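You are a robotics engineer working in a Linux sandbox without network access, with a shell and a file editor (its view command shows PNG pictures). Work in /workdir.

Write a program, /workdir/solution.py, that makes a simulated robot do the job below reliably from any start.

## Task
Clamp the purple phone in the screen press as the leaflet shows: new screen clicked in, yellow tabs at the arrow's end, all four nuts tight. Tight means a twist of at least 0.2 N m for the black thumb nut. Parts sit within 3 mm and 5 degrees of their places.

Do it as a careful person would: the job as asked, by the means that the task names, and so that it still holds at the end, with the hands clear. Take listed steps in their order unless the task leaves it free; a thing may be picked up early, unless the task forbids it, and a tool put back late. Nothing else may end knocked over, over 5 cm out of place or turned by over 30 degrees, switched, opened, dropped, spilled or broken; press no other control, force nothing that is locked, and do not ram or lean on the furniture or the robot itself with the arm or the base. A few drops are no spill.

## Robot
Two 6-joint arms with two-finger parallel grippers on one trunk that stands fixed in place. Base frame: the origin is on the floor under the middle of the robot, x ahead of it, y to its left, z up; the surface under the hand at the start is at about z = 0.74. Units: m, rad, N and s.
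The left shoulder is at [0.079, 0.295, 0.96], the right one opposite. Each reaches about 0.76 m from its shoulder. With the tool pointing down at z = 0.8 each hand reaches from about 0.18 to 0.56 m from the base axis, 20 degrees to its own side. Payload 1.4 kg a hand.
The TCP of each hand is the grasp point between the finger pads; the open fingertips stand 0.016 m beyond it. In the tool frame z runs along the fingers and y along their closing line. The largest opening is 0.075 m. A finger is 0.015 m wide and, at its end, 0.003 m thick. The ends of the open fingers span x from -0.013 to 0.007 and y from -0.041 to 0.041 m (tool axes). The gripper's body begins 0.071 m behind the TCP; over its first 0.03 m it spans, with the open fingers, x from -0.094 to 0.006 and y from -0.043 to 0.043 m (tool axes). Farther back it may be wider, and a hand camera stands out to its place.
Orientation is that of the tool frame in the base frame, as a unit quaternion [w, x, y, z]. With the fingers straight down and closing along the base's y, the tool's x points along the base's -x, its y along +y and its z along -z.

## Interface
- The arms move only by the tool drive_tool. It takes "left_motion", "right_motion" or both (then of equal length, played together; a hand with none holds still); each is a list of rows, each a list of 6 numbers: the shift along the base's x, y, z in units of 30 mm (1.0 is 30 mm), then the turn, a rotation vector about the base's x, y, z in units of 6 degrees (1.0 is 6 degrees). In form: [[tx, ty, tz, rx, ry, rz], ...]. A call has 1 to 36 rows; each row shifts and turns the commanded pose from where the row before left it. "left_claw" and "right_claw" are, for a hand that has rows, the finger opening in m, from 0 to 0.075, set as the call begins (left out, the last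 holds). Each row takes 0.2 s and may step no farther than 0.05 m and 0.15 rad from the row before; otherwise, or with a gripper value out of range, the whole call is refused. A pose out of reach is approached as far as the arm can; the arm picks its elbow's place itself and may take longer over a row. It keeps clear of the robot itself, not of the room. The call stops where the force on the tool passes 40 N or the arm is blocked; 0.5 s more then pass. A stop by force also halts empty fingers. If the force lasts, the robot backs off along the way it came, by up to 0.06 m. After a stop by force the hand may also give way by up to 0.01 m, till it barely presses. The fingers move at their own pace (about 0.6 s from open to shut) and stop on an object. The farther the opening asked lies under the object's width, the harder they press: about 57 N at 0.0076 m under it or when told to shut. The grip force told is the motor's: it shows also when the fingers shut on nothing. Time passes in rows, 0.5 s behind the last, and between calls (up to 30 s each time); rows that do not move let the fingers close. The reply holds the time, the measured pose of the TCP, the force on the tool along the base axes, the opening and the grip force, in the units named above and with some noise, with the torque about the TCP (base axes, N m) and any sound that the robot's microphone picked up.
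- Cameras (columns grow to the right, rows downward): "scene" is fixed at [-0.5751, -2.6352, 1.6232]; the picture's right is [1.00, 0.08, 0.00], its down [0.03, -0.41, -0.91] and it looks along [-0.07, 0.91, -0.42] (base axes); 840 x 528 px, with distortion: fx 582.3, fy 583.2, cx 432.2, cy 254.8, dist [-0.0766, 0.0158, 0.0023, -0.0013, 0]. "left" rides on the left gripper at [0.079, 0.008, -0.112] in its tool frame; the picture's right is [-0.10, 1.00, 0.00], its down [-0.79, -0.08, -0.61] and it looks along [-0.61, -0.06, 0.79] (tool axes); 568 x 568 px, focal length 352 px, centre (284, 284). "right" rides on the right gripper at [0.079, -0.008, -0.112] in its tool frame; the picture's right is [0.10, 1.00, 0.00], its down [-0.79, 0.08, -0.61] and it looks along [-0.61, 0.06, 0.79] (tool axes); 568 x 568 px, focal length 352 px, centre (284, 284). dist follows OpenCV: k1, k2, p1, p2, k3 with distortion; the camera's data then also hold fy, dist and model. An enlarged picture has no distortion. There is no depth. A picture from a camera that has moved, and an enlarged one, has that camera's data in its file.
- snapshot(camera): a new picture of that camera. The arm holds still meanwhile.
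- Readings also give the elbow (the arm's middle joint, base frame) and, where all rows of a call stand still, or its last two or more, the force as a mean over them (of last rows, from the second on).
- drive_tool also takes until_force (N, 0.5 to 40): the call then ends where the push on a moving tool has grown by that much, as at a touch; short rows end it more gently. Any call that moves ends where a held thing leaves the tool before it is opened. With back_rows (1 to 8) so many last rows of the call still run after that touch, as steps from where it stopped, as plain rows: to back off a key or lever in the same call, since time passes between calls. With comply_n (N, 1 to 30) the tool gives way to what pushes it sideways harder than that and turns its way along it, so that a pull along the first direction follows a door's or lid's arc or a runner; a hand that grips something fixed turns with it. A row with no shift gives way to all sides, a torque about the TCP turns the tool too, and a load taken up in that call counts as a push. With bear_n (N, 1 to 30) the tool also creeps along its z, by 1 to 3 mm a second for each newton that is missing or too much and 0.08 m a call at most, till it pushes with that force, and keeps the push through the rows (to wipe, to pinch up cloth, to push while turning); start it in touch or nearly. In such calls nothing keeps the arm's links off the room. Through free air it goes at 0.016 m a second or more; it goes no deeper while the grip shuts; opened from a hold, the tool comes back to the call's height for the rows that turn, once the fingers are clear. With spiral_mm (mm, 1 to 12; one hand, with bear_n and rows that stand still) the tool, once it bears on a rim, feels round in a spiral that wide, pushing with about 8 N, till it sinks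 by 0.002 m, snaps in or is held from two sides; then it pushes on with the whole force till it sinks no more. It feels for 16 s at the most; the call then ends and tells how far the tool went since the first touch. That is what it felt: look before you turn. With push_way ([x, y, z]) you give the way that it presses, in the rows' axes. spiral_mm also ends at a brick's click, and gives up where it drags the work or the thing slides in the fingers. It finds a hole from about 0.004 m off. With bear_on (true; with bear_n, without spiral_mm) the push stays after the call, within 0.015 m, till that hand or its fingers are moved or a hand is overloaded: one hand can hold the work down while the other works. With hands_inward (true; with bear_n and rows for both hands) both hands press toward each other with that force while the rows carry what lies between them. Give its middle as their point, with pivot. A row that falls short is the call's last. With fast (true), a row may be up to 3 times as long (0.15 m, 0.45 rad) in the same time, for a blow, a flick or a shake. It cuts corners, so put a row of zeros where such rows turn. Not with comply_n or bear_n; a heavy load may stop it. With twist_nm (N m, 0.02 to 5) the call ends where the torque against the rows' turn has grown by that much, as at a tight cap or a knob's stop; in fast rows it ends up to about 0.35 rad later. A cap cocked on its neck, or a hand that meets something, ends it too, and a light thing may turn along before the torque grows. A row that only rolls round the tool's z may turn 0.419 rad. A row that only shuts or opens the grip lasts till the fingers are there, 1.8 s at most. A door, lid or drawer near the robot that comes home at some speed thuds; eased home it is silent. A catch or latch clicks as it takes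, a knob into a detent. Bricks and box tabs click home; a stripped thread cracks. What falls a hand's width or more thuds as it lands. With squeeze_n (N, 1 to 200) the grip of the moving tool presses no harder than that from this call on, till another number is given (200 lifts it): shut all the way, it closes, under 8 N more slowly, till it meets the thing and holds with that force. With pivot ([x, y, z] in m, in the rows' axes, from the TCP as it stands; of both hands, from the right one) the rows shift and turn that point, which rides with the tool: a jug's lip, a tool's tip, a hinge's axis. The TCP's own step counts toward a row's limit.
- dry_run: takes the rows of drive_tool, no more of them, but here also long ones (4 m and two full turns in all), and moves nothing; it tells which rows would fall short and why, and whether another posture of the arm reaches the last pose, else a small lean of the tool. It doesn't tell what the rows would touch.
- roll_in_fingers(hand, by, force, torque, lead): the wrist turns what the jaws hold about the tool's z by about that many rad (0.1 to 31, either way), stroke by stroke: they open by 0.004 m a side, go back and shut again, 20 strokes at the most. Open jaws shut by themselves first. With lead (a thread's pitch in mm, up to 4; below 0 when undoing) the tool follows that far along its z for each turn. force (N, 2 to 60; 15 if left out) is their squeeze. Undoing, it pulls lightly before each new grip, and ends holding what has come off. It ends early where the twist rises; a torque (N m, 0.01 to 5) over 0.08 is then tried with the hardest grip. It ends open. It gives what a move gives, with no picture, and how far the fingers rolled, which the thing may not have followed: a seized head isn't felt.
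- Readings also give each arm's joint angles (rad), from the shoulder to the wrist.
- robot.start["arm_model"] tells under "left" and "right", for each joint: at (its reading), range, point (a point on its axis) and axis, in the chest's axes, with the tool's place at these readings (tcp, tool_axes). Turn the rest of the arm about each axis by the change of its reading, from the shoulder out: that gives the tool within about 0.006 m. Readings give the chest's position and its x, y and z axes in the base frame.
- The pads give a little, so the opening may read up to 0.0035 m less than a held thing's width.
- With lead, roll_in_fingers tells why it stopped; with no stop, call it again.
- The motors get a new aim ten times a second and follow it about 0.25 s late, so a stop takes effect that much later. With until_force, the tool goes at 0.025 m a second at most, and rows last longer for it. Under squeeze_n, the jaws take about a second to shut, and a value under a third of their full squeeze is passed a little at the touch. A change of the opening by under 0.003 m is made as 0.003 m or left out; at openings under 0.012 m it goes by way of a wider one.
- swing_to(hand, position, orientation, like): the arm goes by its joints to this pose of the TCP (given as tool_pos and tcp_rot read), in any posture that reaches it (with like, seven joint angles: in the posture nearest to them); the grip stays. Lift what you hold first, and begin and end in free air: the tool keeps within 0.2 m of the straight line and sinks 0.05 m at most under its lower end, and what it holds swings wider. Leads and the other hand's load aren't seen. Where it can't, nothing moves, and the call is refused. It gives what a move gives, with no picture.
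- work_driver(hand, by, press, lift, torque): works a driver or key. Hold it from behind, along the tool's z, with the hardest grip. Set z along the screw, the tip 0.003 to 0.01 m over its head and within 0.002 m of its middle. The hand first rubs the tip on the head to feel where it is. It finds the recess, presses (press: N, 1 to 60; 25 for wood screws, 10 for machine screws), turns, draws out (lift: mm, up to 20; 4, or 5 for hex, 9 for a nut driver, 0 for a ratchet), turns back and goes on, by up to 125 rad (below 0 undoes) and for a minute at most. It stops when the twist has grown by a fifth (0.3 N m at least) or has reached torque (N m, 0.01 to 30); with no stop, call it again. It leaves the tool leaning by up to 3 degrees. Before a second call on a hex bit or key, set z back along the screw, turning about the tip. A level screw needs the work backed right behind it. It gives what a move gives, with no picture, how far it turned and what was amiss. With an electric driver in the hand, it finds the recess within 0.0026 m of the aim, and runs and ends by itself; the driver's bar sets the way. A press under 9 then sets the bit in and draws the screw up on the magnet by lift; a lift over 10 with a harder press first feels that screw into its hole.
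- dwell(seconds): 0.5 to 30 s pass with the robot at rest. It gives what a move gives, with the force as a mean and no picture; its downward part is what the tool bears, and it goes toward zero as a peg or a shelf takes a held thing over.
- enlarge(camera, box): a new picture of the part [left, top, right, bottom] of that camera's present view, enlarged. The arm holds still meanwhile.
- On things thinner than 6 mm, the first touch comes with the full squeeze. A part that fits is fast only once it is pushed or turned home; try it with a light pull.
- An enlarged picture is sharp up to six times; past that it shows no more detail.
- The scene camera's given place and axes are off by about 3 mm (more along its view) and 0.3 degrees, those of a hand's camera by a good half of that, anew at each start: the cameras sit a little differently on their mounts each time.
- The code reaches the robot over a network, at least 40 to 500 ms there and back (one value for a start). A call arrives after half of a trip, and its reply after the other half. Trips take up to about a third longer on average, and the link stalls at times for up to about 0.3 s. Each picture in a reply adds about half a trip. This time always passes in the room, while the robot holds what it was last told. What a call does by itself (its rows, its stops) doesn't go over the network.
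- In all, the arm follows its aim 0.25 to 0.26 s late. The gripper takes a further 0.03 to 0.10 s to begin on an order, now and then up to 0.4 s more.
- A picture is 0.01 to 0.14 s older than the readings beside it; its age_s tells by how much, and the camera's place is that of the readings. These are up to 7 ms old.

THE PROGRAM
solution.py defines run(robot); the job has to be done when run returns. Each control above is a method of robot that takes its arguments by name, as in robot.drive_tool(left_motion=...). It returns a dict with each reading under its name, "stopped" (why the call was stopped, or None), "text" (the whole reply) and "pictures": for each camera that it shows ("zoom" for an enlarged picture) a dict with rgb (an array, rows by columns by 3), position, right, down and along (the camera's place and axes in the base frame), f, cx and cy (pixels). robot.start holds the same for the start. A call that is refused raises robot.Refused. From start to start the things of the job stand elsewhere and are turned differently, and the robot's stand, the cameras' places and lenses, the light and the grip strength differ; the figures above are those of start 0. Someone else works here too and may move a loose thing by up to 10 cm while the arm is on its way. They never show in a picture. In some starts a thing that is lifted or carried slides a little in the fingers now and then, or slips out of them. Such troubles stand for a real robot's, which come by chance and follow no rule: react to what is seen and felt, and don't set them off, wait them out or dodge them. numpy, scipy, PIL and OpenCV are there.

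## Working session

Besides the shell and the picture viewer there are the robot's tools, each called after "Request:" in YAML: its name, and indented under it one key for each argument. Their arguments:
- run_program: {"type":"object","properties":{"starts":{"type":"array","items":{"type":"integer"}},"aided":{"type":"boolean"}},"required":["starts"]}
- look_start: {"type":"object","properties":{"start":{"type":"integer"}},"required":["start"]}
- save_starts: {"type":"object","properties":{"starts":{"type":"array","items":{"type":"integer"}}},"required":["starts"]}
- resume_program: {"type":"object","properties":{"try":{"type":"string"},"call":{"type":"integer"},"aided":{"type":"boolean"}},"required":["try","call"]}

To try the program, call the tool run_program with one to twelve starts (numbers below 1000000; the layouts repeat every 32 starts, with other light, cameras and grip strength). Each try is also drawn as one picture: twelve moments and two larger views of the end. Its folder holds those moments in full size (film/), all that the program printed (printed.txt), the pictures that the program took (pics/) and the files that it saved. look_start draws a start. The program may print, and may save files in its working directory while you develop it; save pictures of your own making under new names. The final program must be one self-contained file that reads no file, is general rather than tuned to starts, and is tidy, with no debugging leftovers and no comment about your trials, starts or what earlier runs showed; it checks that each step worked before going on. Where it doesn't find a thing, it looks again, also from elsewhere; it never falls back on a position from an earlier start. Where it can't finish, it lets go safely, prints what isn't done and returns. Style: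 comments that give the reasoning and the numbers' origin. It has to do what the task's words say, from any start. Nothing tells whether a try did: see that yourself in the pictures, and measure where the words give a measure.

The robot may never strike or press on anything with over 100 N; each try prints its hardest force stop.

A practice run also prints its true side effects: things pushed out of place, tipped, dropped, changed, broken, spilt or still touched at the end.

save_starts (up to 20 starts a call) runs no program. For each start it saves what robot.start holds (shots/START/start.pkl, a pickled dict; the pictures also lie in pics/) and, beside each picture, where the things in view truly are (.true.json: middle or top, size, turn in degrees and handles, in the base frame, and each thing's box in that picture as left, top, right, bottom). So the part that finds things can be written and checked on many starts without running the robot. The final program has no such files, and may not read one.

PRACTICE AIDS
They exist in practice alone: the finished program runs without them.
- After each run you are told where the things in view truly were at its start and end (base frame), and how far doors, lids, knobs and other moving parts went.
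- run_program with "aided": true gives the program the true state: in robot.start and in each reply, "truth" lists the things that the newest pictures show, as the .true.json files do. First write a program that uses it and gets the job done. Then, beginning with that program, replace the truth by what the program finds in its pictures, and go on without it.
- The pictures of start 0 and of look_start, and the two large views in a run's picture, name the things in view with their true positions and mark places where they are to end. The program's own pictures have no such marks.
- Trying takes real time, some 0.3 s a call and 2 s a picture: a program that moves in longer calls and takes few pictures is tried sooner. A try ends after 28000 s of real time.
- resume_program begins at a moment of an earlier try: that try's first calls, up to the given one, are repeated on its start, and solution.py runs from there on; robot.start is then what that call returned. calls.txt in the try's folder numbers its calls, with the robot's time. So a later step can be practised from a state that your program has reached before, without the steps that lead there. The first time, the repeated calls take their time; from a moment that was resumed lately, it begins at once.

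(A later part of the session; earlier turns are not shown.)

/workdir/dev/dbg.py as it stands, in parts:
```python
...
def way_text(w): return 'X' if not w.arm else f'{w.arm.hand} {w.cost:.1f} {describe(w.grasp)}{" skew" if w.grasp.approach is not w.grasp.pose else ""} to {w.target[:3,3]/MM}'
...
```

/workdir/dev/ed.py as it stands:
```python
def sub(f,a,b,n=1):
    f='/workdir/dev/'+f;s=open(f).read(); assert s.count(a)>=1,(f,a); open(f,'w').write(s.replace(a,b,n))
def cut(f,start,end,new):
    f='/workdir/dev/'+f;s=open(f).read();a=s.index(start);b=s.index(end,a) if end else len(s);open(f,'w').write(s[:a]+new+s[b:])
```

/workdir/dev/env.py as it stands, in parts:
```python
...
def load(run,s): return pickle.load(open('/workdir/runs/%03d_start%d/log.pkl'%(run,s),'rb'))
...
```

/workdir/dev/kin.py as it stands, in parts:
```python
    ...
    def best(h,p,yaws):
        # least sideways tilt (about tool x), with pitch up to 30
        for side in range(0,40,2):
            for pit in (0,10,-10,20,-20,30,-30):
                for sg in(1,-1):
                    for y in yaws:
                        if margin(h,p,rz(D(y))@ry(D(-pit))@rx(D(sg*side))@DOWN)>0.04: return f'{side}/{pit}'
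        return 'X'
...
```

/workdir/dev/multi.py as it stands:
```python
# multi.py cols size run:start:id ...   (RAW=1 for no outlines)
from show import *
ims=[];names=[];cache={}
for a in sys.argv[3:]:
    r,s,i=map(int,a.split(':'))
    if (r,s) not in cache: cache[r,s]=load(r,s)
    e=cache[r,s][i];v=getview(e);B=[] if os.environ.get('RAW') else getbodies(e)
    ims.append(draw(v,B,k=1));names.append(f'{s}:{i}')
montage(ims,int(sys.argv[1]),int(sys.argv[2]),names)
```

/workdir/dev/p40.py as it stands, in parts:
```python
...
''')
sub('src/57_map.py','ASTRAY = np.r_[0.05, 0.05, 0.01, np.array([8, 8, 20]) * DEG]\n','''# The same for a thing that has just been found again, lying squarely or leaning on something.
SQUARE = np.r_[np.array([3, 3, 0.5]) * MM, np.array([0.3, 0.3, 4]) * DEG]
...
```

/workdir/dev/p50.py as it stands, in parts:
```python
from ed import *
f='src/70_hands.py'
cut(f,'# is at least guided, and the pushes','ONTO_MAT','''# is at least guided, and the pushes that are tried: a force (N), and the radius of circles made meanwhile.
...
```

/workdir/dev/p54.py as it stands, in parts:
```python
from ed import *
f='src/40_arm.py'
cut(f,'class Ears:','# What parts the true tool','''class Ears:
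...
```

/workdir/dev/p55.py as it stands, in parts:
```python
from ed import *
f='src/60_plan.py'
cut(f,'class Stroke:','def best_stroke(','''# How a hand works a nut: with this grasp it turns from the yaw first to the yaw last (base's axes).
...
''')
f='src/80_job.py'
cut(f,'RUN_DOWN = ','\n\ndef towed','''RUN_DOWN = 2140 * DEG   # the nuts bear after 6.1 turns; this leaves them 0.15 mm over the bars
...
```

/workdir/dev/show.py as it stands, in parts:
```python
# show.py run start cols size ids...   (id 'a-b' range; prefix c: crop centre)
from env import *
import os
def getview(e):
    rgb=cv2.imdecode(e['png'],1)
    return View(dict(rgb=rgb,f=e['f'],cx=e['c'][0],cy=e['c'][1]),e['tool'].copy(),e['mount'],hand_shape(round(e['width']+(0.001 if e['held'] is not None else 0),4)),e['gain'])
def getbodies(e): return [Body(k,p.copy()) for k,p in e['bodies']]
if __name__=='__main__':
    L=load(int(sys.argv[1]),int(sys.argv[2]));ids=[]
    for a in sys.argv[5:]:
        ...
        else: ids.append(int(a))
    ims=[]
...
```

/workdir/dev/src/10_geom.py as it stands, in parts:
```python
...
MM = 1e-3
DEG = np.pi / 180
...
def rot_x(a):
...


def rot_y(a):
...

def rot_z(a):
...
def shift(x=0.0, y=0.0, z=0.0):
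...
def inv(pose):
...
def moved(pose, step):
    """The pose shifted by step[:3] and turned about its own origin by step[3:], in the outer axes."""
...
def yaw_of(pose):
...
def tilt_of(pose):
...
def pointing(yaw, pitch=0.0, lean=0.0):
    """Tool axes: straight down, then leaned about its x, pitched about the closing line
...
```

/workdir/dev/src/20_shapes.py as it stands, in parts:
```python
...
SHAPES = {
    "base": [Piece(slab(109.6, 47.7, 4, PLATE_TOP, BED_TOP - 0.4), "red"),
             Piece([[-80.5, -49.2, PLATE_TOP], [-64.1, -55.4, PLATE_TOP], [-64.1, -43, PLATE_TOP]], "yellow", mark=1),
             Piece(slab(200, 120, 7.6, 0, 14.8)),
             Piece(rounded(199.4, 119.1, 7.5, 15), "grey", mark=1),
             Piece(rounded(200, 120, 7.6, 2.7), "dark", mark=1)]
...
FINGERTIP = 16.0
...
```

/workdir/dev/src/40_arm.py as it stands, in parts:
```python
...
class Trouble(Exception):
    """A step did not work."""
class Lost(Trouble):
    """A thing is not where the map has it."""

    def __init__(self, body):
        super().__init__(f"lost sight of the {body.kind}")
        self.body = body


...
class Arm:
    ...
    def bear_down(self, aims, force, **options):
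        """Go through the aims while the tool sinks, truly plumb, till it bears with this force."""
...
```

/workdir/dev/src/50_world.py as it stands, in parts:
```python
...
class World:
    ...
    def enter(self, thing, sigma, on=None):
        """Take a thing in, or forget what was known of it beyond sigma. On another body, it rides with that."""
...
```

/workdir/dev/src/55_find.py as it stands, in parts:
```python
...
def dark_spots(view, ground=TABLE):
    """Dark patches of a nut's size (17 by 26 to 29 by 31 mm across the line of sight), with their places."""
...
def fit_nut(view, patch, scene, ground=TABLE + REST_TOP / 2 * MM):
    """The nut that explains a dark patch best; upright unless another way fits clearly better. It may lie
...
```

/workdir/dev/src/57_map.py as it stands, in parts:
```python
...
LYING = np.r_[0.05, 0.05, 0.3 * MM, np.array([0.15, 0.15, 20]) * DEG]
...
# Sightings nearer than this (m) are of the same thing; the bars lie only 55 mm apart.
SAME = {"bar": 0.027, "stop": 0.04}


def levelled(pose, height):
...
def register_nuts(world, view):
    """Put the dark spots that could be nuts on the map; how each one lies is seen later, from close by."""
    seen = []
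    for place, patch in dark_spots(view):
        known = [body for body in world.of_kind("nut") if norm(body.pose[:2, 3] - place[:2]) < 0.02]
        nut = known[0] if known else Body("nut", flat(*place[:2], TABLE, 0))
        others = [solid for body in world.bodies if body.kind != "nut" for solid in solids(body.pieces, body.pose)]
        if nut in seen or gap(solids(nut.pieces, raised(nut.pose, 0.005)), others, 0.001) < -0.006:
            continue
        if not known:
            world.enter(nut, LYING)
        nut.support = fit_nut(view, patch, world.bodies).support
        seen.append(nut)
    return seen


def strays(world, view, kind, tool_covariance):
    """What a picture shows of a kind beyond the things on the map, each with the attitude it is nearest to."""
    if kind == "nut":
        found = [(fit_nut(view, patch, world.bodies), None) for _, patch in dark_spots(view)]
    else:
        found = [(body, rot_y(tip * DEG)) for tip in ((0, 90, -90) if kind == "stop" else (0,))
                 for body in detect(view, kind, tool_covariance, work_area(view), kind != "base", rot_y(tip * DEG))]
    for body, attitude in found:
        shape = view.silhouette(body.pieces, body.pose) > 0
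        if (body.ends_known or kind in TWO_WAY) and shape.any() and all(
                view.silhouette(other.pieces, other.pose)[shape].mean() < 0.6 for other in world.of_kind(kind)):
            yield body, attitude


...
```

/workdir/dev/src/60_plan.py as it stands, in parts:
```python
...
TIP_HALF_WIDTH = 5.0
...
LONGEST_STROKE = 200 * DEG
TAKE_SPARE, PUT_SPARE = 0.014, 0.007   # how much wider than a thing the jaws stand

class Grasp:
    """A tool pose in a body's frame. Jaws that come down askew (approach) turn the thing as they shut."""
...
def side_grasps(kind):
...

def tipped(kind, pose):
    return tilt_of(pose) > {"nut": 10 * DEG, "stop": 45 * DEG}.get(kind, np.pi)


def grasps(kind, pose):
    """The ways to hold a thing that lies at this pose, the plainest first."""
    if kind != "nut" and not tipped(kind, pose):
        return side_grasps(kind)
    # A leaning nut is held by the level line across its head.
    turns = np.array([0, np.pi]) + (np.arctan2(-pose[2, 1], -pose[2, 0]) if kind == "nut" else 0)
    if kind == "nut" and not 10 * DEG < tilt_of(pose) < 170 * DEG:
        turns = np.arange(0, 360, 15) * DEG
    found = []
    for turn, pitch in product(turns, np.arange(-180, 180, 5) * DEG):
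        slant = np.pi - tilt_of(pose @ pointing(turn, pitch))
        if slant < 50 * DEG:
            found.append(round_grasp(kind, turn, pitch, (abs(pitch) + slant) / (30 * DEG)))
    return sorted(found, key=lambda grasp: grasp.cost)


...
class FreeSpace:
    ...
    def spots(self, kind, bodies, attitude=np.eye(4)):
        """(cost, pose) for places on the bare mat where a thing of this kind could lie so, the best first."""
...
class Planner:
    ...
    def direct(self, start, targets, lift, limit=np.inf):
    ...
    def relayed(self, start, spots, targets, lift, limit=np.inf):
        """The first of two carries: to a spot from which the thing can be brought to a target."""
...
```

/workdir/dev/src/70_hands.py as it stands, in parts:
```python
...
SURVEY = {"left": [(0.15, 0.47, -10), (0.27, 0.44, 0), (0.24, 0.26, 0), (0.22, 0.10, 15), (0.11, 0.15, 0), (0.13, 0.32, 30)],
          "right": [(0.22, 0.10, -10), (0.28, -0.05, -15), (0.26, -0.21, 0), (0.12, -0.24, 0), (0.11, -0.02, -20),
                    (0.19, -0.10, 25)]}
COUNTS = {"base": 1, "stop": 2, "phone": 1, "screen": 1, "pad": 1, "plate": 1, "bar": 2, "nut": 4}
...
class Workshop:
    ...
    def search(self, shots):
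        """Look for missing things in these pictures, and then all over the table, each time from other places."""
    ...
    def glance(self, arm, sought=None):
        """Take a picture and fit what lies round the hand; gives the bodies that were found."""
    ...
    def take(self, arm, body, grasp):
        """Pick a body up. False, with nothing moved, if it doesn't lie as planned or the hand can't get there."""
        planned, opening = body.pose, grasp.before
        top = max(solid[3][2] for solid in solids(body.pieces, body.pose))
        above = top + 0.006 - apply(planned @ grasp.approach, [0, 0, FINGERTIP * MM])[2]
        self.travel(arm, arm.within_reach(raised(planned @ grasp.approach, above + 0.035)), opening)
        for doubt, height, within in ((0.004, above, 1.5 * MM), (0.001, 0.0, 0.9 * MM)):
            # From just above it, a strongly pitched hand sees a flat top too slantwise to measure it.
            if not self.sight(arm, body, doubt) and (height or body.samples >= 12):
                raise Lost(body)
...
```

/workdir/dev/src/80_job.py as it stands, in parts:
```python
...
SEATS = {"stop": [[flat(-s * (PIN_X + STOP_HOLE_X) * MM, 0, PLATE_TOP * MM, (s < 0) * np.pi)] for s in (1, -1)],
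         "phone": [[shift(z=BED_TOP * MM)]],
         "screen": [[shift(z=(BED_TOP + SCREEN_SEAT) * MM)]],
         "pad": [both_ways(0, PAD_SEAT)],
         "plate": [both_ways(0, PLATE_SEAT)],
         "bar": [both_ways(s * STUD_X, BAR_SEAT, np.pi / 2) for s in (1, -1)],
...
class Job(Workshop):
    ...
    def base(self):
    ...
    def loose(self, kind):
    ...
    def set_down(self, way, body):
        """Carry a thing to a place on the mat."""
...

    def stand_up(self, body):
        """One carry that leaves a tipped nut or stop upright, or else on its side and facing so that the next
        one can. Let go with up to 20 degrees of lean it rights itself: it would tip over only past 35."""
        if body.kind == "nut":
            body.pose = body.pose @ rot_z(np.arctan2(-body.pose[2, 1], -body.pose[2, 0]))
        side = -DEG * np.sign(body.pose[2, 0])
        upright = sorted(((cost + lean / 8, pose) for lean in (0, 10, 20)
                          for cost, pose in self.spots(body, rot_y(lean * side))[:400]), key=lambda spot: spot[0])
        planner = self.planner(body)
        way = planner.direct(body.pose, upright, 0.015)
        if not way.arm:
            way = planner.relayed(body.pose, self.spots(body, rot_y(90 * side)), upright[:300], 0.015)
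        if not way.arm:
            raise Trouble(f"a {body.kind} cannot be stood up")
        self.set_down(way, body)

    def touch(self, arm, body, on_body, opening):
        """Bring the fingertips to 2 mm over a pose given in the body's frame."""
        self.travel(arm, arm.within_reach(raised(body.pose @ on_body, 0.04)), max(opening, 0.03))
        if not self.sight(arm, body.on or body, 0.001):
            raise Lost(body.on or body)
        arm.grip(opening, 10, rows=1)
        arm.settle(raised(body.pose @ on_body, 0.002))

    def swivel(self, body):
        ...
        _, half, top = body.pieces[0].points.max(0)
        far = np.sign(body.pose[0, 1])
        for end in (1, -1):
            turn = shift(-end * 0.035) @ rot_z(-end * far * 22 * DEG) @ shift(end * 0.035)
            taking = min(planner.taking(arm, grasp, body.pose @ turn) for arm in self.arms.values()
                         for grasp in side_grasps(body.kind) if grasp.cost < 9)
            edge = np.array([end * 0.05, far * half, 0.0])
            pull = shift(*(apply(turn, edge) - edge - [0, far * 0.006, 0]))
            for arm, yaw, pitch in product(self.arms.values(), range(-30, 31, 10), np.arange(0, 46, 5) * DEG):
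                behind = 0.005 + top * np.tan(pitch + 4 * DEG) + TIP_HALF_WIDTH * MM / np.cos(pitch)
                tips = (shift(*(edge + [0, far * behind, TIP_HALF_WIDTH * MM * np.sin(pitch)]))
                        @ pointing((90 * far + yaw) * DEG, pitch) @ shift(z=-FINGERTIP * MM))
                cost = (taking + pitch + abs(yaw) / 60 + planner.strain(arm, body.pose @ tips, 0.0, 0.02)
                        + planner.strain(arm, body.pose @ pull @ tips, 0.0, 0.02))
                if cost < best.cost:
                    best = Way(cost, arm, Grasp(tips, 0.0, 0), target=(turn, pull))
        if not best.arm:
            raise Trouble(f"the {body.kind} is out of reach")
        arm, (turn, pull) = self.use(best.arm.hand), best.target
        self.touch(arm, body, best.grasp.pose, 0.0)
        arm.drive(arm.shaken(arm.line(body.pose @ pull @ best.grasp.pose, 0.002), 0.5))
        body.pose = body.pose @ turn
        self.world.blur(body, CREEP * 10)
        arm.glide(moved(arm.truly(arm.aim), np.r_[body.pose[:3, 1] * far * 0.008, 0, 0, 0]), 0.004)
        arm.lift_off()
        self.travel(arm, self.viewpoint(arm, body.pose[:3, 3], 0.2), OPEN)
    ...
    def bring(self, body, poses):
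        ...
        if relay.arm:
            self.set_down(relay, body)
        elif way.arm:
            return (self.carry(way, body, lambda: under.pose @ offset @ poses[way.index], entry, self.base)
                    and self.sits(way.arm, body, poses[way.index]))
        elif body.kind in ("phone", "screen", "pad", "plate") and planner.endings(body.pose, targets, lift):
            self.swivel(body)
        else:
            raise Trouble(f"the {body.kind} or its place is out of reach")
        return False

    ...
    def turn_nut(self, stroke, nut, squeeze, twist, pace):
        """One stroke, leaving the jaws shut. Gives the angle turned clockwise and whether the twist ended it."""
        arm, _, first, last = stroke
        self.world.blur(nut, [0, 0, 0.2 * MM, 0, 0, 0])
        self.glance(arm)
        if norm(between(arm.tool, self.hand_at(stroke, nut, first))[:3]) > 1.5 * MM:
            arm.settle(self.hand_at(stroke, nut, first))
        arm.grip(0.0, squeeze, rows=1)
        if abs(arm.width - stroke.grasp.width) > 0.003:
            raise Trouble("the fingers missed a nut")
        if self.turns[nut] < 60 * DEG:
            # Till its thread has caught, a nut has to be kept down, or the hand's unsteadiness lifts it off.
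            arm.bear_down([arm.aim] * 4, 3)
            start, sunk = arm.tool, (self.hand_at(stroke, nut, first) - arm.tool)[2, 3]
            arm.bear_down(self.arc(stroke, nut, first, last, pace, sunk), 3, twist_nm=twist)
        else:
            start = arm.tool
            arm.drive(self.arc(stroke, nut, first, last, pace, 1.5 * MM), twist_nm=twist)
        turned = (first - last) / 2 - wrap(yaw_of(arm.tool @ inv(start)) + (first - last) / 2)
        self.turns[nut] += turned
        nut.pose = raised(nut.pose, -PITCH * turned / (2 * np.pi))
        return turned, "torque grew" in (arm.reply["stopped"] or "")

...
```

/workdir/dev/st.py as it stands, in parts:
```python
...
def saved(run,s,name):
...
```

```bash
cd /workdir/runs; python3 - <<'E'
import glob,re
for d in sorted(glob.glob('04[03]_*')+glob.glob('055_*')):
    try: L=open(d+'/v.txt').read().split('\n')
    except: continue
    kind=None;n=0;last=''
    for i,l in enumerate(L):
        if l.startswith('plan ') and not l.endswith('X'): kind=l.split()[1];n=0;last=l[:75]
        m=re.search(r'held ([\d.]+) \[(.*)\]',l)
        if m:
            n+=1; v=[float(x) for x in m[2].split()]
            if abs(v[2])>4.4:
                nxt=[x[:40] for x in L[i:i+90] if re.match('put |sits|trouble',x)][:2]
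                print(d,last[5:],'| glance',n,m[1],v[:3],v[3:],nxt)
        if 'left the tool' in l and 'call' in l: print(d,last[5:],'| LEFT after glance',n,l[2:60], [x[:90] for x in L[i:i+20] if x.startswith('found')][:1])
E
```

```text
040_start10 screen left 1.6 yaw -0 pitch -0 lean 0 tip [20.   0.  -0.7] to [460.9  | LEFT after glance 1 call 129 drive_tool stopped stopped in row 4 (left hand):  ['found screen [(array([419. , 561.2, 751.7]), 0)]']
040_start13 phone left 0.7 yaw 180 pitch 10 lean 0 tip [0.  0.  0.4] to [546.9 168 | glance 2 0.88 [1.3, -0.0, 5.9] [0.3, 0.2, 0.0] ['put True', 'sits phone True 0.9']
040_start13 pad left 2.3 yaw -0 pitch 30 lean 0 tip [0. 0. 3.] to [546.3 168.1 770 | glance 2 0.98 [3.5, -0.0, 4.5] [0.4, 1.9, -0.1] ['put True', 'sits pad True 1.0']
040_start13 plate left 0.0 yaw -0 pitch -0 lean 0 tip [0.  0.  1.5] to [547.2 170. | glance 2 0.84 [0.2, 0.2, 6.3] [-0.1, -2.6, -0.1] ['put True', 'sits plate True 1.0']
040_start13 bar left 2.7 yaw 180 pitch 40 lean 0 tip [0.  0.  4.7] to [535.4 136.7 | glance 20 0.69 [2.3, -0.1, -23.5] [-0.2, -16.6, 0.2] ['put False', 'trouble 402 lost sight of the bar']
040_start15 stop left 0.0 yaw -90 pitch -0 lean 0 tip [-4.8  0.  11. ] to [494.4 1 | glance 1 1.00 [-0.5, 0.1, 10.3] [-0.2, 0.0, 0.1] ['put True', 'sits stop True 0.99']
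040_start19 plate left 6.3 yaw 180 pitch 50 lean 0 tip [-20.    0.    5.3] skew to | glance 1 0.84 [-7.6, -0.1, 9.5] [-0.3, -0.7, 0.3] ['put True', 'sits plate True 0.87']
040_start2 stop left 1.5 yaw 180 pitch -0 lean 0 tip [-4.8  0.  11. ] to [503.8 1 | LEFT after glance 1 call 51 drive_tool stopped stopped in row 6 (left hand): t ['found stop [(array([353.1, 104.8, 740.1]), 0), (array([312.8, 297.8, 740.2]), 0)]']
040_start2 screen left 0.2 yaw 180 pitch -0 lean 0 tip [ 5.  -0.  -0.7] to [475.1 | LEFT after glance 1 call 152 drive_tool stopped stopped in row 36 (left hand): []
040_start26 pad left 16.3 yaw -3 pitch 50 lean -3 tip [0.  0.  5.3] skew to [430.  | glance 1 0.97 [-4.8, 0.1, 5.0] [0.1, 0.2, 0.3] ['put True', 'put True']
040_start29 pad left 7.3 yaw -0 pitch 50 lean 0 tip [-30.    0.    4.3] skew to [5 | glance 1 0.94 [-6.4, -0.1, 5.6] [-0.2, -0.0, 0.2] ['put True', 'sits pad True 1.0']
040_start4 stop left 2.2 yaw 180 pitch 10 lean 0 tip [-4.8  0.  11.9] to [492.    | glance 7 0.97 [1.2, -0.1, 4.9] [0.1, -3.8, 0.1] ['put True', 'sits stop True 0.98']
040_start4 stop left 0.0 yaw 90 pitch -0 lean 0 tip [-4.8  0.  11. ] to [487.2 20 | glance 1 0.97 [-2.4, -0.3, 11.7] [0.1, -0.1, -0.0] ['put True', 'sits stop True 0.96']
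040_start4 screen left 0.2 yaw -0 pitch -0 lean 0 tip [-5.   0.  -0.7] to [490.3  | LEFT after glance 3 call 171 drive_tool stopped stopped in row 6 (left hand):  []
040_start5 plate right 2.2 yaw 180 pitch -10 lean 0 tip [0.  0.  2.4] to [430.  5 | glance 1 0.84 [2.1, 2.5, -16.1] [0.1, 0.6, 0.2] ['put True', 'put True']
040_start5 plate right 2.2 yaw 180 pitch -10 lean 0 tip [0.  0.  2.4] to [430.  5 | glance 2 0.89 [-2.4, -2.2, 16.4] [0.1, -0.6, -0.1] ['put True', 'put True']
043_start15 bar left 0.0 yaw 180 pitch -0 lean 0 tip [0.  0.  1.5] to [453.6 279.  | LEFT after glance 0 call 260 drive_tool stopped stopped in row 5 (left hand):  ['found bar [(array([369.2, -32.9, 751.6]), 0)]']
043_start15 bar left 0.0 yaw 180 pitch -0 lean 0 tip [0.  0.  1.5] to [453.7 279.  | LEFT after glance 0 call 279 drive_tool stopped stopped in row 5 (left hand):  ['found bar [(array([368.9, -34.7, 751.6]), 0)]']
043_start21 nut left 0.8 yaw -0 pitch -10 lean 0 tip [-3.1  0.   5.6] to [597.3 27 | glance 3 0.76 [9.3, 0.4, -9.3] [0.1, 9.4, 0.0] ['put True', 'sits nut True 0.75']
043_start21 nut left 0.8 yaw -0 pitch -10 lean 0 tip [-3.1  0.   5.6] to [597.3 27 | glance 4 0.76 [-9.0, -0.3, 9.5] [-0.1, -7.7, -0.0] ['put True', 'sits nut True 0.75']
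043_start25 screen left 0.7 yaw 180 pitch 10 lean 0 tip [ 0.   0.  -3.1] to [557.7 | glance 2 0.82 [-0.2, 0.0, 6.4] [-0.0, 0.9, -0.0] ['put True', 'sits screen False 0.91']
043_start29  | LEFT after glance 0 call 61 drive_tool stopped stopped in row 2 (left hand): t []
043_start29  | LEFT after glance 0 call 84 drive_tool stopped stopped in row 2 (left hand): t []
043_start29  | LEFT after glance 0 call 107 drive_tool stopped stopped in row 2 (left hand):  []
043_start29  | LEFT after glance 0 call 129 drive_tool stopped stopped in row 3 (left hand):  []
043_start30  | LEFT after glance 0 call 57 drive_tool stopped stopped in row 3 (left hand): t []
043_start30  | LEFT after glance 0 call 74 drive_tool stopped stopped in row 3 (left hand): t []
043_start30  | LEFT after glance 0 call 92 drive_tool stopped stopped in row 3 (left hand): t []
043_start30  | LEFT after glance 0 call 112 drive_tool stopped stopped in row 2 (left hand):  []
055_start0 phone left 2.1 yaw -0 pitch 10 lean 0 tip [-10.    0.   -2.1] to [533. | LEFT after glance 1 call 99 drive_tool stopped stopped in row 7 (left hand): t ['found phone [(array([421.1, 384. , 752.7]), 0)]']
055_start2 stop left 1.5 yaw 180 pitch -0 lean 0 tip [-4.8  0.  11. ] to [504.3 1 | LEFT after glance 1 call 49 drive_tool stopped stopped in row 8 (left hand): t ['found stop [(array([367.2, 104.6, 739.7]), 5), (array([313.2, 298.2, 740.1]), 0)]']
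055_start2 pad left 1.4 yaw 180 pitch -0 lean 0 tip [20.  -0.  -2.5] to [476.2 19 | glance 2 1.00 [1.7, 0.0, 12.9] [-0.2, 13.7, -0.1] ['put True', 'sits pad True 0.99']
055_start25 phone left 1.2 yaw 180 pitch 10 lean 0 tip [10.  -0.  -2.1] to [557.3  | LEFT after glance 1 call 112 drive_tool stopped stopped in row 15 (left hand): ['found phone [(array([471.3, 460.7, 744.9]), 0)]']
055_start25 phone left 1.8 yaw 180 pitch 10 lean 0 tip [10.  -0.  -2.1] to [557.2  | glance 1 0.83 [1.4, 0.1, 8.7] [-0.2, -0.1, -0.0] ['trouble 136 lost sight of the phone', 'trouble 144 the phone is out of reach']
055_start25 phone left 1.8 yaw 180 pitch 10 lean 0 tip [10.  -0.  -2.1] to [557.2  | LEFT after glance 1 call 136 drive_tool stopped stopped in row 3 (left hand):  ['found phone [(array([549.8, 298.4, 775.1]), 25)]']
055_start29 pad left 9.2 yaw -0 pitch 50 lean 0 tip [-20.    0.    4.3] skew to [5 | glance 1 0.97 [-4.8, -0.0, 5.7] [-0.4, -0.1, 0.1] ['put True', 'sits pad True 1.0']
055_start30 nut left 11.4 yaw -0 pitch 140 lean 0 tip [ 5.2  0.  14.9] to [400.  1 | glance 2 0.73 [-2.3, -0.6, 8.7] [0.1, -11.9, 0.1] ['put True', 'put True']
055_start7 plate right 5.3 yaw 180 pitch -10 lean 0 tip [0.  0.  2.4] to [355. 11 | glance 1 0.85 [0.1, 1.7, -9.7] [0.0, -0.4, 0.5] ['put True', 'put True']
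055_start7 plate right 5.3 yaw 180 pitch -10 lean 0 tip [0.  0.  2.4] to [355. 11 | glance 2 0.99 [-1.3, -1.5, 10.4] [0.0, 0.2, -0.2] ['put True', 'put True']
```

```bash
cd /workdir/dev; cp -r src src_bak7; sed -n 1,75p src/10_geom.py; cat resume.sh setup.py
```

```text
import re
from collections import namedtuple
from functools import lru_cache, partial
from itertools import chain, product

import cv2
import numpy as np
from scipy.ndimage import gaussian_filter1d
from scipy.spatial import ConvexHull
from scipy.spatial.transform import Rotation

MM = 1e-3
DEG = np.pi / 180
UP = np.array([0.0, 0.0, 1.0])


# ---------------------------------------------------------------- poses (4 x 4 matrices)

def rot_x(a):
    c, s = np.cos(a), np.sin(a)
    return np.array([[1, 0, 0, 0], [0, c, -s, 0], [0, s, c, 0], [0, 0, 0, 1.0]])


def rot_y(a):
    c, s = np.cos(a), np.sin(a)
    return np.array([[c, 0, s, 0], [0, 1, 0, 0], [-s, 0, c, 0], [0, 0, 0, 1.0]])


def rot_z(a):
    c, s = np.cos(a), np.sin(a)
    return np.array([[c, -s, 0, 0], [s, c, 0, 0], [0, 0, 1, 0], [0, 0, 0, 1.0]])


def shift(x=0.0, y=0.0, z=0.0):
    pose = np.eye(4)
    pose[:3, 3] = x, y, z
    return pose


def flat(x, y, z, yaw):
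    """Pose of a thing that lies level."""
    return shift(x, y, z) @ rot_z(yaw)


def inv(pose):
    out = np.eye(4)
    out[:3, :3] = pose[:3, :3].T
    out[:3, 3] = -out[:3, :3] @ pose[:3, 3]
    return out


def apply(pose, points):
    return np.asarray(points, float) @ pose[:3, :3].T + pose[:3, 3]


def moved(pose, step):
    """The pose shifted by step[:3] and turned about its own origin by step[3:], in the outer axes."""
    out = pose.copy()
    out[:3, :3] = cv2.Rodrigues(np.array(step[3:], float))[0] @ pose[:3, :3]
    out[:3, 3] += step[:3]
    return out


def between(start, end):
    """The step that takes start to end: moved(start, step) == end."""
    turn = Rotation.from_matrix(end[:3, :3] @ start[:3, :3].T).as_rotvec()
    return np.r_[end[:3, 3] - start[:3, 3], turn]


def raised(pose, height):
    return shift(z=height) @ pose


def yaw_of(pose):
    return np.arctan2(pose[1, 0], pose[0, 0])
#!/bin/bash
# resume.sh statefile driver
cd /workdir
python3 - "$1" <<'PY'
import sys,zlib,base64,pickle
raw=open(sys.argv[1],'rb').read()
open('/workdir/dev/blob.py','w').write('BLOB=%r\n'%base64.b64encode(zlib.compress(raw)).decode())
print('call',pickle.loads(raw)['call'])
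PY
dev/build.sh dev/dbg.py dev/blob.py $2
def setup(robot, h=-1.0):
    st = robot.start
    w = restore(Job, Ears(Spy(robot)), BLOB); NCALL[0] = 0
    for a in w.arms.values(): a.reply = st; a.aim = a.reading; w.world.forget(a, 0.0)
    for n in w.world.of_kind('nut'): n.pose = raised(n.pose, h * MM - w.height(n))
    w.parked = {'right'}
    nuts = [min(w.world.of_kind("nut"), key=lambda nut: norm((nut.pose - w.base.pose @ poses[0])[:2, 3])) for poses in SEATS["nut"]]
    return w, nuts

def side_views(w, arm, headings, pitch=72):
    point = apply(w.base.pose, [0, 0, 0.03])
    for heading in headings:
        best = None
        for d, p in product((0.30, 0.27, 0.33), (pitch, pitch - 6, pitch - 12, pitch - 20)):
            eye = arm.mount @ shift(0, -0.45 * d, 0.9 * d)
            pose = shift(*point) @ pointing(heading, p * DEG) @ shift(*-eye[:3, 3])
            cam = (pose @ arm.mount)[:3, 3] - point
            el = np.arcsin(cam[2] / norm(cam)) / DEG
            if arm.room_at(pose) > 0.03 and clearance(pose, OPEN, w.obstacles(), 0.05) > 0.012 and (best is None or el < best[0]):
                best = (el, pose)
        say('side', heading, best and best[0])
        if best:
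            w.travel(arm, best[1], OPEN); w.glance(arm); arm.look(point, 0.055)

def true_nuts(w, r):
    out = []
    base = [t for t in r.get('truth', []) if 'press base' in t['name']]
    if base: true_nuts.base = flat(*base[0]['centre'], base[0]['yaw'] * DEG)
    for i, j in QUADRANTS:
        p = apply(true_nuts.base, [i * .036, j * .046, 0])
        t = [t for t in r.get('truth', []) if 'nut' in t['name'] and norm(np.array(t['centre'][:2]) - p[:2]) < 0.01]
        out.append(int(t[0]['yaw']) if t else None)
    return out
def state(w):
    for k in range(4):
        r = w.robot.dwell(seconds=0.5)
        if 'heard' not in r['text']: break
    return 'IN' if w.robot.clicked else 'OUT'
def twist(w, stroke, nut, angle, limit=0.6, squeeze=57):
    """angle > 0 tightens"""
    import copy
    k = copy.copy(stroke); arm = k.arm
    mid = (k.first + k.last) / 2
    k.first, k.last = mid + angle * DEG / 2, mid - angle * DEG / 2
    w.reach_for(k, nut); w.glance(arm)
    before = true_nuts(w, w.robot.robot.r.snapshot(camera='scene'))
    arm.grip(0.0, squeeze, rows=1)
    s = arm.reading
    arm.drive(w.arc(k, nut, k.first, k.last, 0.06, 1.5 * MM), twist_nm=limit)
    got = -yaw_of(arm.reading @ inv(s)) / DEG; stop = bool(arm.reply['stopped']); T = tq(arm)[2]
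    w.let_go(arm, k.grasp.before)
    st = state(w)
    after = true_nuts(w, w.robot.robot.r.snapshot(camera='scene'))
    say('TWIST', angle, 'limit', limit, 'got', round(got), stop, 'Tz', T, before, '->', after, st)
```

```bash
cd /workdir/dev; cat > p56.py <<'E'
from ed import *
sub('src/80_job.py','np.arange(0, 46, 5) * DEG','np.arange(0, 56, 5) * DEG')
sub('src/57_map.py','''        if not known:
            world.enter(nut, LYING)
        nut.support = fit_nut(view, patch, world.bodies).support
        seen.append(nut)
''','''        nut.support = fit_nut(view, patch, world.bodies).support
        if nut.support > TRUE_NUT:
            seen.append(nut)
            if not known:
                world.enter(nut, LYING)
''')
sub('src/57_map.py','''SAME = {"bar": 0.027, "stop": 0.04}
''','''SAME = {"bar": 0.027, "stop": 0.04}
TRUE_NUT = 0.76   # a nut in clear view shows 0.9 of its outline; shadows and the leaflet's print match 0.7 at best
''')
sub('src/57_map.py','''        found = [(fit_nut(view, patch, world.bodies), None) for _, patch in dark_spots(view)]
''','''        nuts = [fit_nut(view, patch, world.bodies) for _, patch in dark_spots(view)]
        found = [(nut, None) for nut in nuts if nut.support > TRUE_NUT]
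''')
sub('src/70_hands.py','''          "right": [(0.22, 0.10, -10), (0.28, -0.05, -15), (0.26, -0.21, 0), (0.12, -0.24, 0), (0.11, -0.02, -20),
                    (0.19, -0.10, 25)]}''','''          "right": [(0.22, 0.10, -10), (0.28, -0.05, -15), (0.26, -0.21, 0), (0.22, -0.33, 10), (0.12, -0.24, 0),
                    (0.11, -0.02, -20), (0.19, -0.10, 25)]}''')
sub('src/70_hands.py','''        self.glance(arm)
        return True

    def let_go''','''        self.glance(arm)
        if body.kind in ("phone", "screen") and (arm.in_hand - inv(grasp.pose))[2, 3] > 0.006:
            # It has slid to the very tips and would fall on the way.
            arm.bear_down([arm.aim] * 8, 3)
            self.let_go(arm, opening)
        return arm.held is body

    def let_go''')
sub('src/70_hands.py','''"""Pick a body up. False, with nothing moved, if it doesn't lie as planned or the hand can't get there."""''',
 '''"""Pick a body up. False, with it left there, if it doesn't lie as planned or can't be gripped well."""''')
sub('src/40_arm.py','''    """A thing is not where the map has it."""

    def __init__(self, body):
        super().__init__(f"lost sight of the {body.kind}")''','''    """A thing is not, or may not be, where the map has it."""

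    def __init__(self, body, how="is not where it was"):
        super().__init__(f"the {body.kind} {how}")''')
sub('src/80_job.py','raise Trouble(f"the {body.kind} or its place is out of reach")','raise Lost(body, "or its place is out of reach")')
sub('src/80_job.py','''        if not best.arm:
            raise Trouble(f"the {body.kind} is out of reach")''','''        if not best.arm:
            raise Lost(body, "is out of reach")''')
cut('src/60_plan.py','def tipped(','    # A leaning nut','''def rolled_grasps(kind, side):
    """For a flat part with one long edge up: the hand stands more upright than it, and the pads' friction
    holds it as it lies, by its high and its low edge."""
    _, half, top = SHAPES[kind][0].points.max(0)
    found = []
    for lean, flip, pitch, offset in product(LEANS, (0, np.pi), np.arange(-20, 51, 10) * DEG, (0, -10, 10, -20, 20)):
        depth = top / 2 + half * np.sin(lean) - TIP_HALF_WIDTH * MM * abs(np.sin(pitch))
        tips = shift(offset * MM, 0, top / 2) @ rot_x(-side * lean) @ shift(z=-depth) @ pointing(flip, pitch)
        found.append(Grasp(tips @ shift(z=-FINGERTIP * MM), 2 * half * np.cos(lean) + top * np.sin(lean),
                           (abs(pitch) + lean) / (15 * DEG) + abs(offset) / 20))
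    return sorted(found, key=lambda grasp: grasp.cost)


def tipped(kind, pose):
    if kind in ("nut", "stop"):
        return tilt_of(pose) > (10 if kind == "nut" else 45) * DEG
    return abs(pose[2, 1]) > np.sin(9 * DEG)


def grasps(kind, pose):
    """The ways to hold a thing that lies at this pose, the plainest first."""
    if kind != "nut" and not tipped(kind, pose):
        return side_grasps(kind)
    if kind not in ("nut", "stop"):
        return rolled_grasps(kind, np.sign(pose[2, 1]))
''')
sub('src/60_plan.py','''TAKE_SPARE, PUT''','''LEANS = np.array([0, 10, 20]) * DEG   # let go with so much lean, a thing rights itself; a nut tips over past 35
TAKE_SPARE, PUT''')
cut('src/80_job.py','    def stand_up(','    def touch(','''    def stand_up(self, body):
        """One carry that leaves a tipped thing upright on the mat. Failing that, a nut or stop is left on its
        side and facing so that the next carry can."""
        if body.kind == "nut":
            body.pose = body.pose @ rot_z(np.arctan2(-body.pose[2, 1], -body.pose[2, 0]))
        chunky = body.kind in ("nut", "stop")
        turn, side = (rot_y, -np.sign(body.pose[2, 0])) if chunky else (rot_x, np.sign(body.pose[2, 1]))
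        upright = sorted(((cost + lean / (8 * DEG), pose) for lean in LEANS
                          for cost, pose in self.spots(body, turn(lean * side))[:400]), key=lambda spot: spot[0])
        planner = self.planner(body)
        way = planner.direct(body.pose, upright, 0.015)
        if not way.arm and chunky:
            way = planner.relayed(body.pose, self.spots(body, rot_y(90 * DEG * side)), upright[:300], 0.015)
        if not way.arm:
            raise Lost(body, "cannot be stood up")
        self.set_down(way, body)

''')
E
python3 p56.py; cat > t49.py <<'E'
from st import *
import re
w=saved(55,25,'stop')
L=load(55,25)
b=w.loose('phone')[0]
def show(way): print(way_text(way), way.target is not None and round(tilt_of(way.target)/DEG))
w.set_down=lambda way,body: show(way)
pose=w.base.pose@SEATS['phone'][0][0]
b.pose=moved(pose,np.r_[np.array([-6.6,2.2,12.9])*MM,np.array([7.7,23.9,-7])*DEG])
t=time.time();print(tipped('phone',b.pose),np.arcsin(b.pose[2,1])/DEG);w.stand_up(b);print(time.time()-t)
for s,run in ((25,55),(0,55),(2,55),(6,55),(9,55),(29,55),(30,55),(7,55),(11,55),(23,55)):
  w=saved(run,s,'stop');w.set_down=lambda way,body: out.append(f'{way.cost:.0f}');b=w.loose('phone')[0];out=[]
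  for side,yaw in product((1,-1),(0,7)):
    b.pose=w.base.pose@SEATS['phone'][0][0]@shift(0,side*.005,.012)@rot_z(yaw*DEG)@rot_x(side*22*DEG)
    t=time.time()
    try: w.stand_up(b)
    except Trouble: out.append('X')
    out[-1]+=f'({time.time()-t:.0f}s)'
  print(s,w.base.pose[:2,3],round(yaw_of(w.base.pose)/DEG),out)
E
python3 t49.py
```

```text
True 25.315847536389224
left 7.1 yaw 180 pitch 10 lean 20 tip [ 0.   -4.29 -8.29] to [385.   235.   749.61] 20
1.7005794048309326
25 [0.56 0.3 ] 77 ['6(3s)', '6(2s)', '2(0s)', '1(0s)']
0 [0.53 0.16] -78 ['3(0s)', '4(0s)', '7(1s)', '6(1s)']
2 [0.48 0.19] 115 ['3(0s)', '2(0s)', '3(0s)', '4(0s)']
6 [0.45 0.2 ] 90 ['2(0s)', '2(0s)', '2(0s)', '2(0s)']
9 [0.43 0.16] -96 ['2(0s)', '2(0s)', '2(0s)', '1(0s)']
29 [0.53 0.18] 14 ['3(0s)', '4(0s)', '3(0s)', '2(0s)']
30 [0.56 0.05] 16 ['5(1s)', '4(0s)', '2(0s)', '2(0s)']
7 [0.55 0.1 ] -77 ['2(0s)', '3(0s)', '7(1s)', 'X(0s)']
11 [0.52 0.22] 89 ['5(1s)', '5(1s)', '2(0s)', '2(0s)']
23 [0.51 0.08] 1 ['3(0s)', '4(0s)', '3(0s)', '2(0s)']
```

```bash
cd /workdir/dev; ./sum.sh 55 | cut -c1-700; for s in 6 7 30 2; do grep -n -B7 "^take nut False" ../runs/055_start$s/v.txt | grep -v "pic \|tool " | cut -c1-130 | sed -E 's/ +/ /g' | head -24; done
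```

```text
055_start0 sur37 bas37 sto88 ![99 lost sight of the phone] pho134 scr172 <snap179> cli181 pad206 pla268 bar326 nut444 <pop785> <snap803> <pop812> <snap824> <pop1022> <snap1028> <pop1130> <snap1132> tig1191 DONE 1191 1973
055_start11 sur36 bas36 sto98 pho127 scr163 <snap175> cli177 pad200 pla258 bar326 nut470 <thud559> ![565 the fingers missed a nut] ![569 lost sight of the base] ![577 cannot find the press] FAILED in tighten 577 urvey, 'base': w.place_base, 'click': w.click
055_start2 sur37 bas37 ![49 lost sight of the stop] sto130 pho152 scr180 <snap189> cli191 pad211 ![240 lost sight of the plate] pla273 bar342 ~take:nut nut489 <pop804> <snap849> <pop1001> <snap1004> <pop1042> <snap1045> <pop1085> <snap1087> <pop1088> <snap1090> <pop1195> <snap1199> tig1229 DONE 1229 1818
055_start23 sur38 bas76 sto151 pho174 scr198 <snap206> cli208 pad270 pla304 bar401 ![427 the nut or its place is out of reach] ![429 the nut or its place is out of reach] ![431 the nut or its place is out of reach] ![433 the nut or its place is out of reach] ![435 the nut or its place is out of reach] ![437 the nut or its place is out of reach] ![439 the nut or its place is out of reach] ![441 the nut or its place is out of reach] ![443 the nut or its place is out of reach] ![445 the nut or its place is out of reach] ![447 the nut would not go onto its place (the nut or its place is out of ] FAILED in nut 447 .get(name, lambda: w.install(name))()
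055_start25 missing ['pad'] sur37 bas37 sto100 ![112 lost sight of the phone] ![136 lost sight of the phone] ![144 the phone is out of reach] ![146 the phone is out of reach] ![148 the phone is out of reach] ![150 the phone is out of reach] ![152 the phone is out of reach] ![154 the phone is out of reach] ![156 the phone is out of reach] ![158 the phone is out of reach] ![160 the phone would not go onto its place (the phone is out of reach)] FAILED in phone 160 .tighten}.get(name, lambda: w.install(name))()
055_start29 sur37 bas75 sto136 pho185 scr248 <snap255> cli257 pad281 ![281 the plate is out of reach] ![283 the plate is out of reach] ![285 the plate is out of reach] ![287 the plate is out of reach] ![289 the plate is out of reach] ![291 the plate is out of reach] ![293 the plate is out of reach] ![295 the plate is out of reach] ![297 the plate is out of reach] ![299 the plate is out of reach] ![301 the plate would not go onto its place (the plate is out of reach)] FAILED in plate 301 .tighten}.get(name, lambda: w.install(name))()
055_start30 sur37 bas72 sto203 pho226 scr253 <snap261> cli263 swivel ~sits:pad ~sits:pad pad331 ![348 lost sight of the plate] pla399 bar509 ~take:nut ~take:nut nut675 <pop1401> <snap1402> <pop1420> <snap1421> <pop1453> <snap1454> <pop1455> <snap1515> <pop1516> <snap1609> <snap1611> <pop1612> <snap1614> <pop1638> <snap1639> <pop1642> <snap1655> <pop1677> <snap1679> <pop1704> <snap1706> <snap1710> <pop1711> <snap1712> <pop1734> <snap1737> <pop1738> <snap1775> <pop1791> <snap1868> <pop1869> <snap1877> <pop1887> <snap1910> <pop1911> <snap1954> <pop1955> <snap1986> <pop2001> <snap2032> <pop2033> <snap2067> ![2069 the screen has popped out] FAILED in tighten 2069 Traceback (most recent call last)
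055_start6 missing ['plate'] sur65 bas65 sto113 pho136 scr167 <snap172> cli174 pad204 pla236 bar298 ~take:nut ~take:nut ~take:nut ~take:nut ~take:nut nut451 <pop669> <snap810> <pop811> <snap819> tig999 DONE 999 1572
055_start7 sur37 bas37 sto111 pho135 scr168 <snap176> cli178 pad225 pla279 bar334 ![381 lost sight of the nut] ~take:nut ~take:nut nut495 <pop1069> <snap1071> <pop1082> <snap1092> <snap1109> <pop1110> <snap1178> <pop1179> <snap1224> <pop1225> <snap1337> <snap1396> <pop1397> <snap1418> <pop1419> <snap1507> <pop1508> <snap1519> <pop1520> ~click <snap1594> <pop1595> <snap1633> <pop1634> <snap1694> <pop1695> <snap1703> <pop1704> ~click <snap1818> <pop1819> <snap1874> <pop1875> ~click <snap1895> <pop1896> <snap1945> <pop1946> <snap1972> <pop1973> <snap2007> <pop2008> <snap2019> <pop2020> <snap2030> <pop2031> <snap2042> <pop2043> ~click ![2044 the screen has popped out] FAILED in tighten 2044 Trac
055_start9 sur40 bas40 sto92 pho117 scr141 <snap147> cli148 pad174 pla209 bar261 nut384 <pop767> <snap768> tig1046 DONE 1046 1589
340- misfit nut [220.5 -64.4] [-110.7 -190.7 -64.4 -0.1 -0.2 -59.7]
341- misfit nut [220.5 -64.4] [-110.7 -190.7 -64.4 -0.1 -0.2 -74.7]
342-plan nut left 0.0 yaw -0 pitch -0 lean 0 tip [-2. 0. 4.8] to [498.9 233.1 804.4]
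346- nut True [386.1 35.7 746. ] 27 0.94
347:take nut False
--
352- nut True [385.4 34.8 745.9] 30 0.85
353- settle left [ 0.2 0.8 0. 0.3 -0.2 -0. ] F [-3.6 2.4 -0.6]
357- nut True [385. 28.7 745.7] 46 0.75
358:take nut False
359-plan nut right 2.1 yaw 0 pitch 45 lean 0 tip [2.5 0. 6.5] to [310. 220. 740.]
363- nut True [386.5 33.9 746.1] 27 0.96
364:take nut False
365-plan nut left 1.5 yaw 180 pitch -5 lean 0 tip [ 2.6 -0. 5.2] to [310. 220. 740.]
369- nut True [383.1 31.4 746.8] 41 0.76
370:take nut False
371-plan nut left 1.9 yaw -0 pitch 40 lean 0 tip [ 2.1 -0. 6.2] to [310. 220. 740.]
375- nut True [385.7 34.8 746.4] 27 0.97
376:take nut False
482- misfit nut [365.6 -58.9] [-269. -247.5 -58.9 0.4 -0.1 107.6]
483- misfit nut [365.6 -58.9] [-269. -247.5 -58.9 0.4 -0.2 92.6]
484-plan nut left 1.3 yaw -150 pitch -20 lean 0 tip [3.5 2. 6.6] to [591.6 140. 803.8]
488- nut True [ 320.6 -109. 746.5] 16 0.88
489:take nut False
490-plan nut right 0.6 yaw -0 pitch -0 lean 0 tip [-2. 0. 4.8] to [340. 85. 740.]
494- nut True [ 320.2 -106. 743.2] 1 0.89
495:take nut False
706- misfit nut [216.6 -65.2] [-159.3 -146.7 -65.2 0.1 -0.1 13.9]
707- misfit nut [216.6 -65.2] [-159.3 -146.7 -65.2 0.1 -0.1 -1.1]
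708-plan nut right 1.7 yaw -0 pitch -25 lean 0 tip [-4.4 0. 7.1] to [542.4 -5.9 805.2]
712- nut True [ 382.7 -151. 766.6] 179 0.88
713:take nut False
--
740-put True
741- grip left 0.032 -> 0.032 0.1 F [-1.5 1.4 1.3]
742-plan nut left 4.5 yaw -0 pitch 55 lean 0 tip [3.2 0. 7.1] to [400. 100. 741.3]
746- nut True [403.9 115.3 753.3] 82 0.72
747:take nut False
385- misfit nut [298. -64.1] [-224.9 -195.5 -64.1 -0.2 -0.3 -85.7]
386- misfit nut [298. -64.1] [-224.9 -195.5 -64.1 -0.2 -0.3 -100.7]
387-plan nut left 0.0 yaw -0 pitch -0 lean 0 tip [-2. 0. 4.8] to [532.2 183.2 804.1]
391- nut True [314.6 -12.9 747.4] 45 0.92
392:take nut False
```

```bash
cd /workdir/dev; sed -n 343,400p ../runs/055_start6/v.txt | grep "sight_nut\|^  nut\|take\|grip" | cut -c1-110
```

```text
  [pic 95 call 302 t 599 sight_nut<f]
  nut True [386.1  35.7 746. ] 27 0.94
take nut False
  [pic 97 call 305 t 605 sight_nut<f]
  nut True [385.4  34.8 745.9] 30 0.85
  [pic 99 call 309 t 612 sight_nut<f]
  nut True [385.   28.7 745.7] 46 0.75
take nut False
  [pic 101 call 315 t 626 sight_nut<f]
  nut True [386.5  33.9 746.1] 27 0.96
take nut False
  [pic 103 call 320 t 639 sight_nut<f]
  nut True [383.1  31.4 746.8] 41 0.76
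take nut False
  [pic 105 call 323 t 648 sight_nut<f]
  nut True [385.7  34.8 746.4] 27 0.97
take nut False
  [pic 107 call 326 t 651 sight_nut<f]
  nut True [386.1  34.9 746.6] 28 0.95
  [pic 109 call 330 t 658 sight_nut<f]
  nut True [385.8  34.5 746.5] 27 0.95
  grip left 0.0 -> 0.0249 19.8 F [-0.4  0.4 -0.1]
take nut True
```

```bash
cd /workdir/dev; RAW=1 python3 multi.py 4 380 55:6:95 55:6:97 55:6:99 55:6:101 55:6:103 55:6:105 55:6:107 55:6:109
```

```text
(no output)
```

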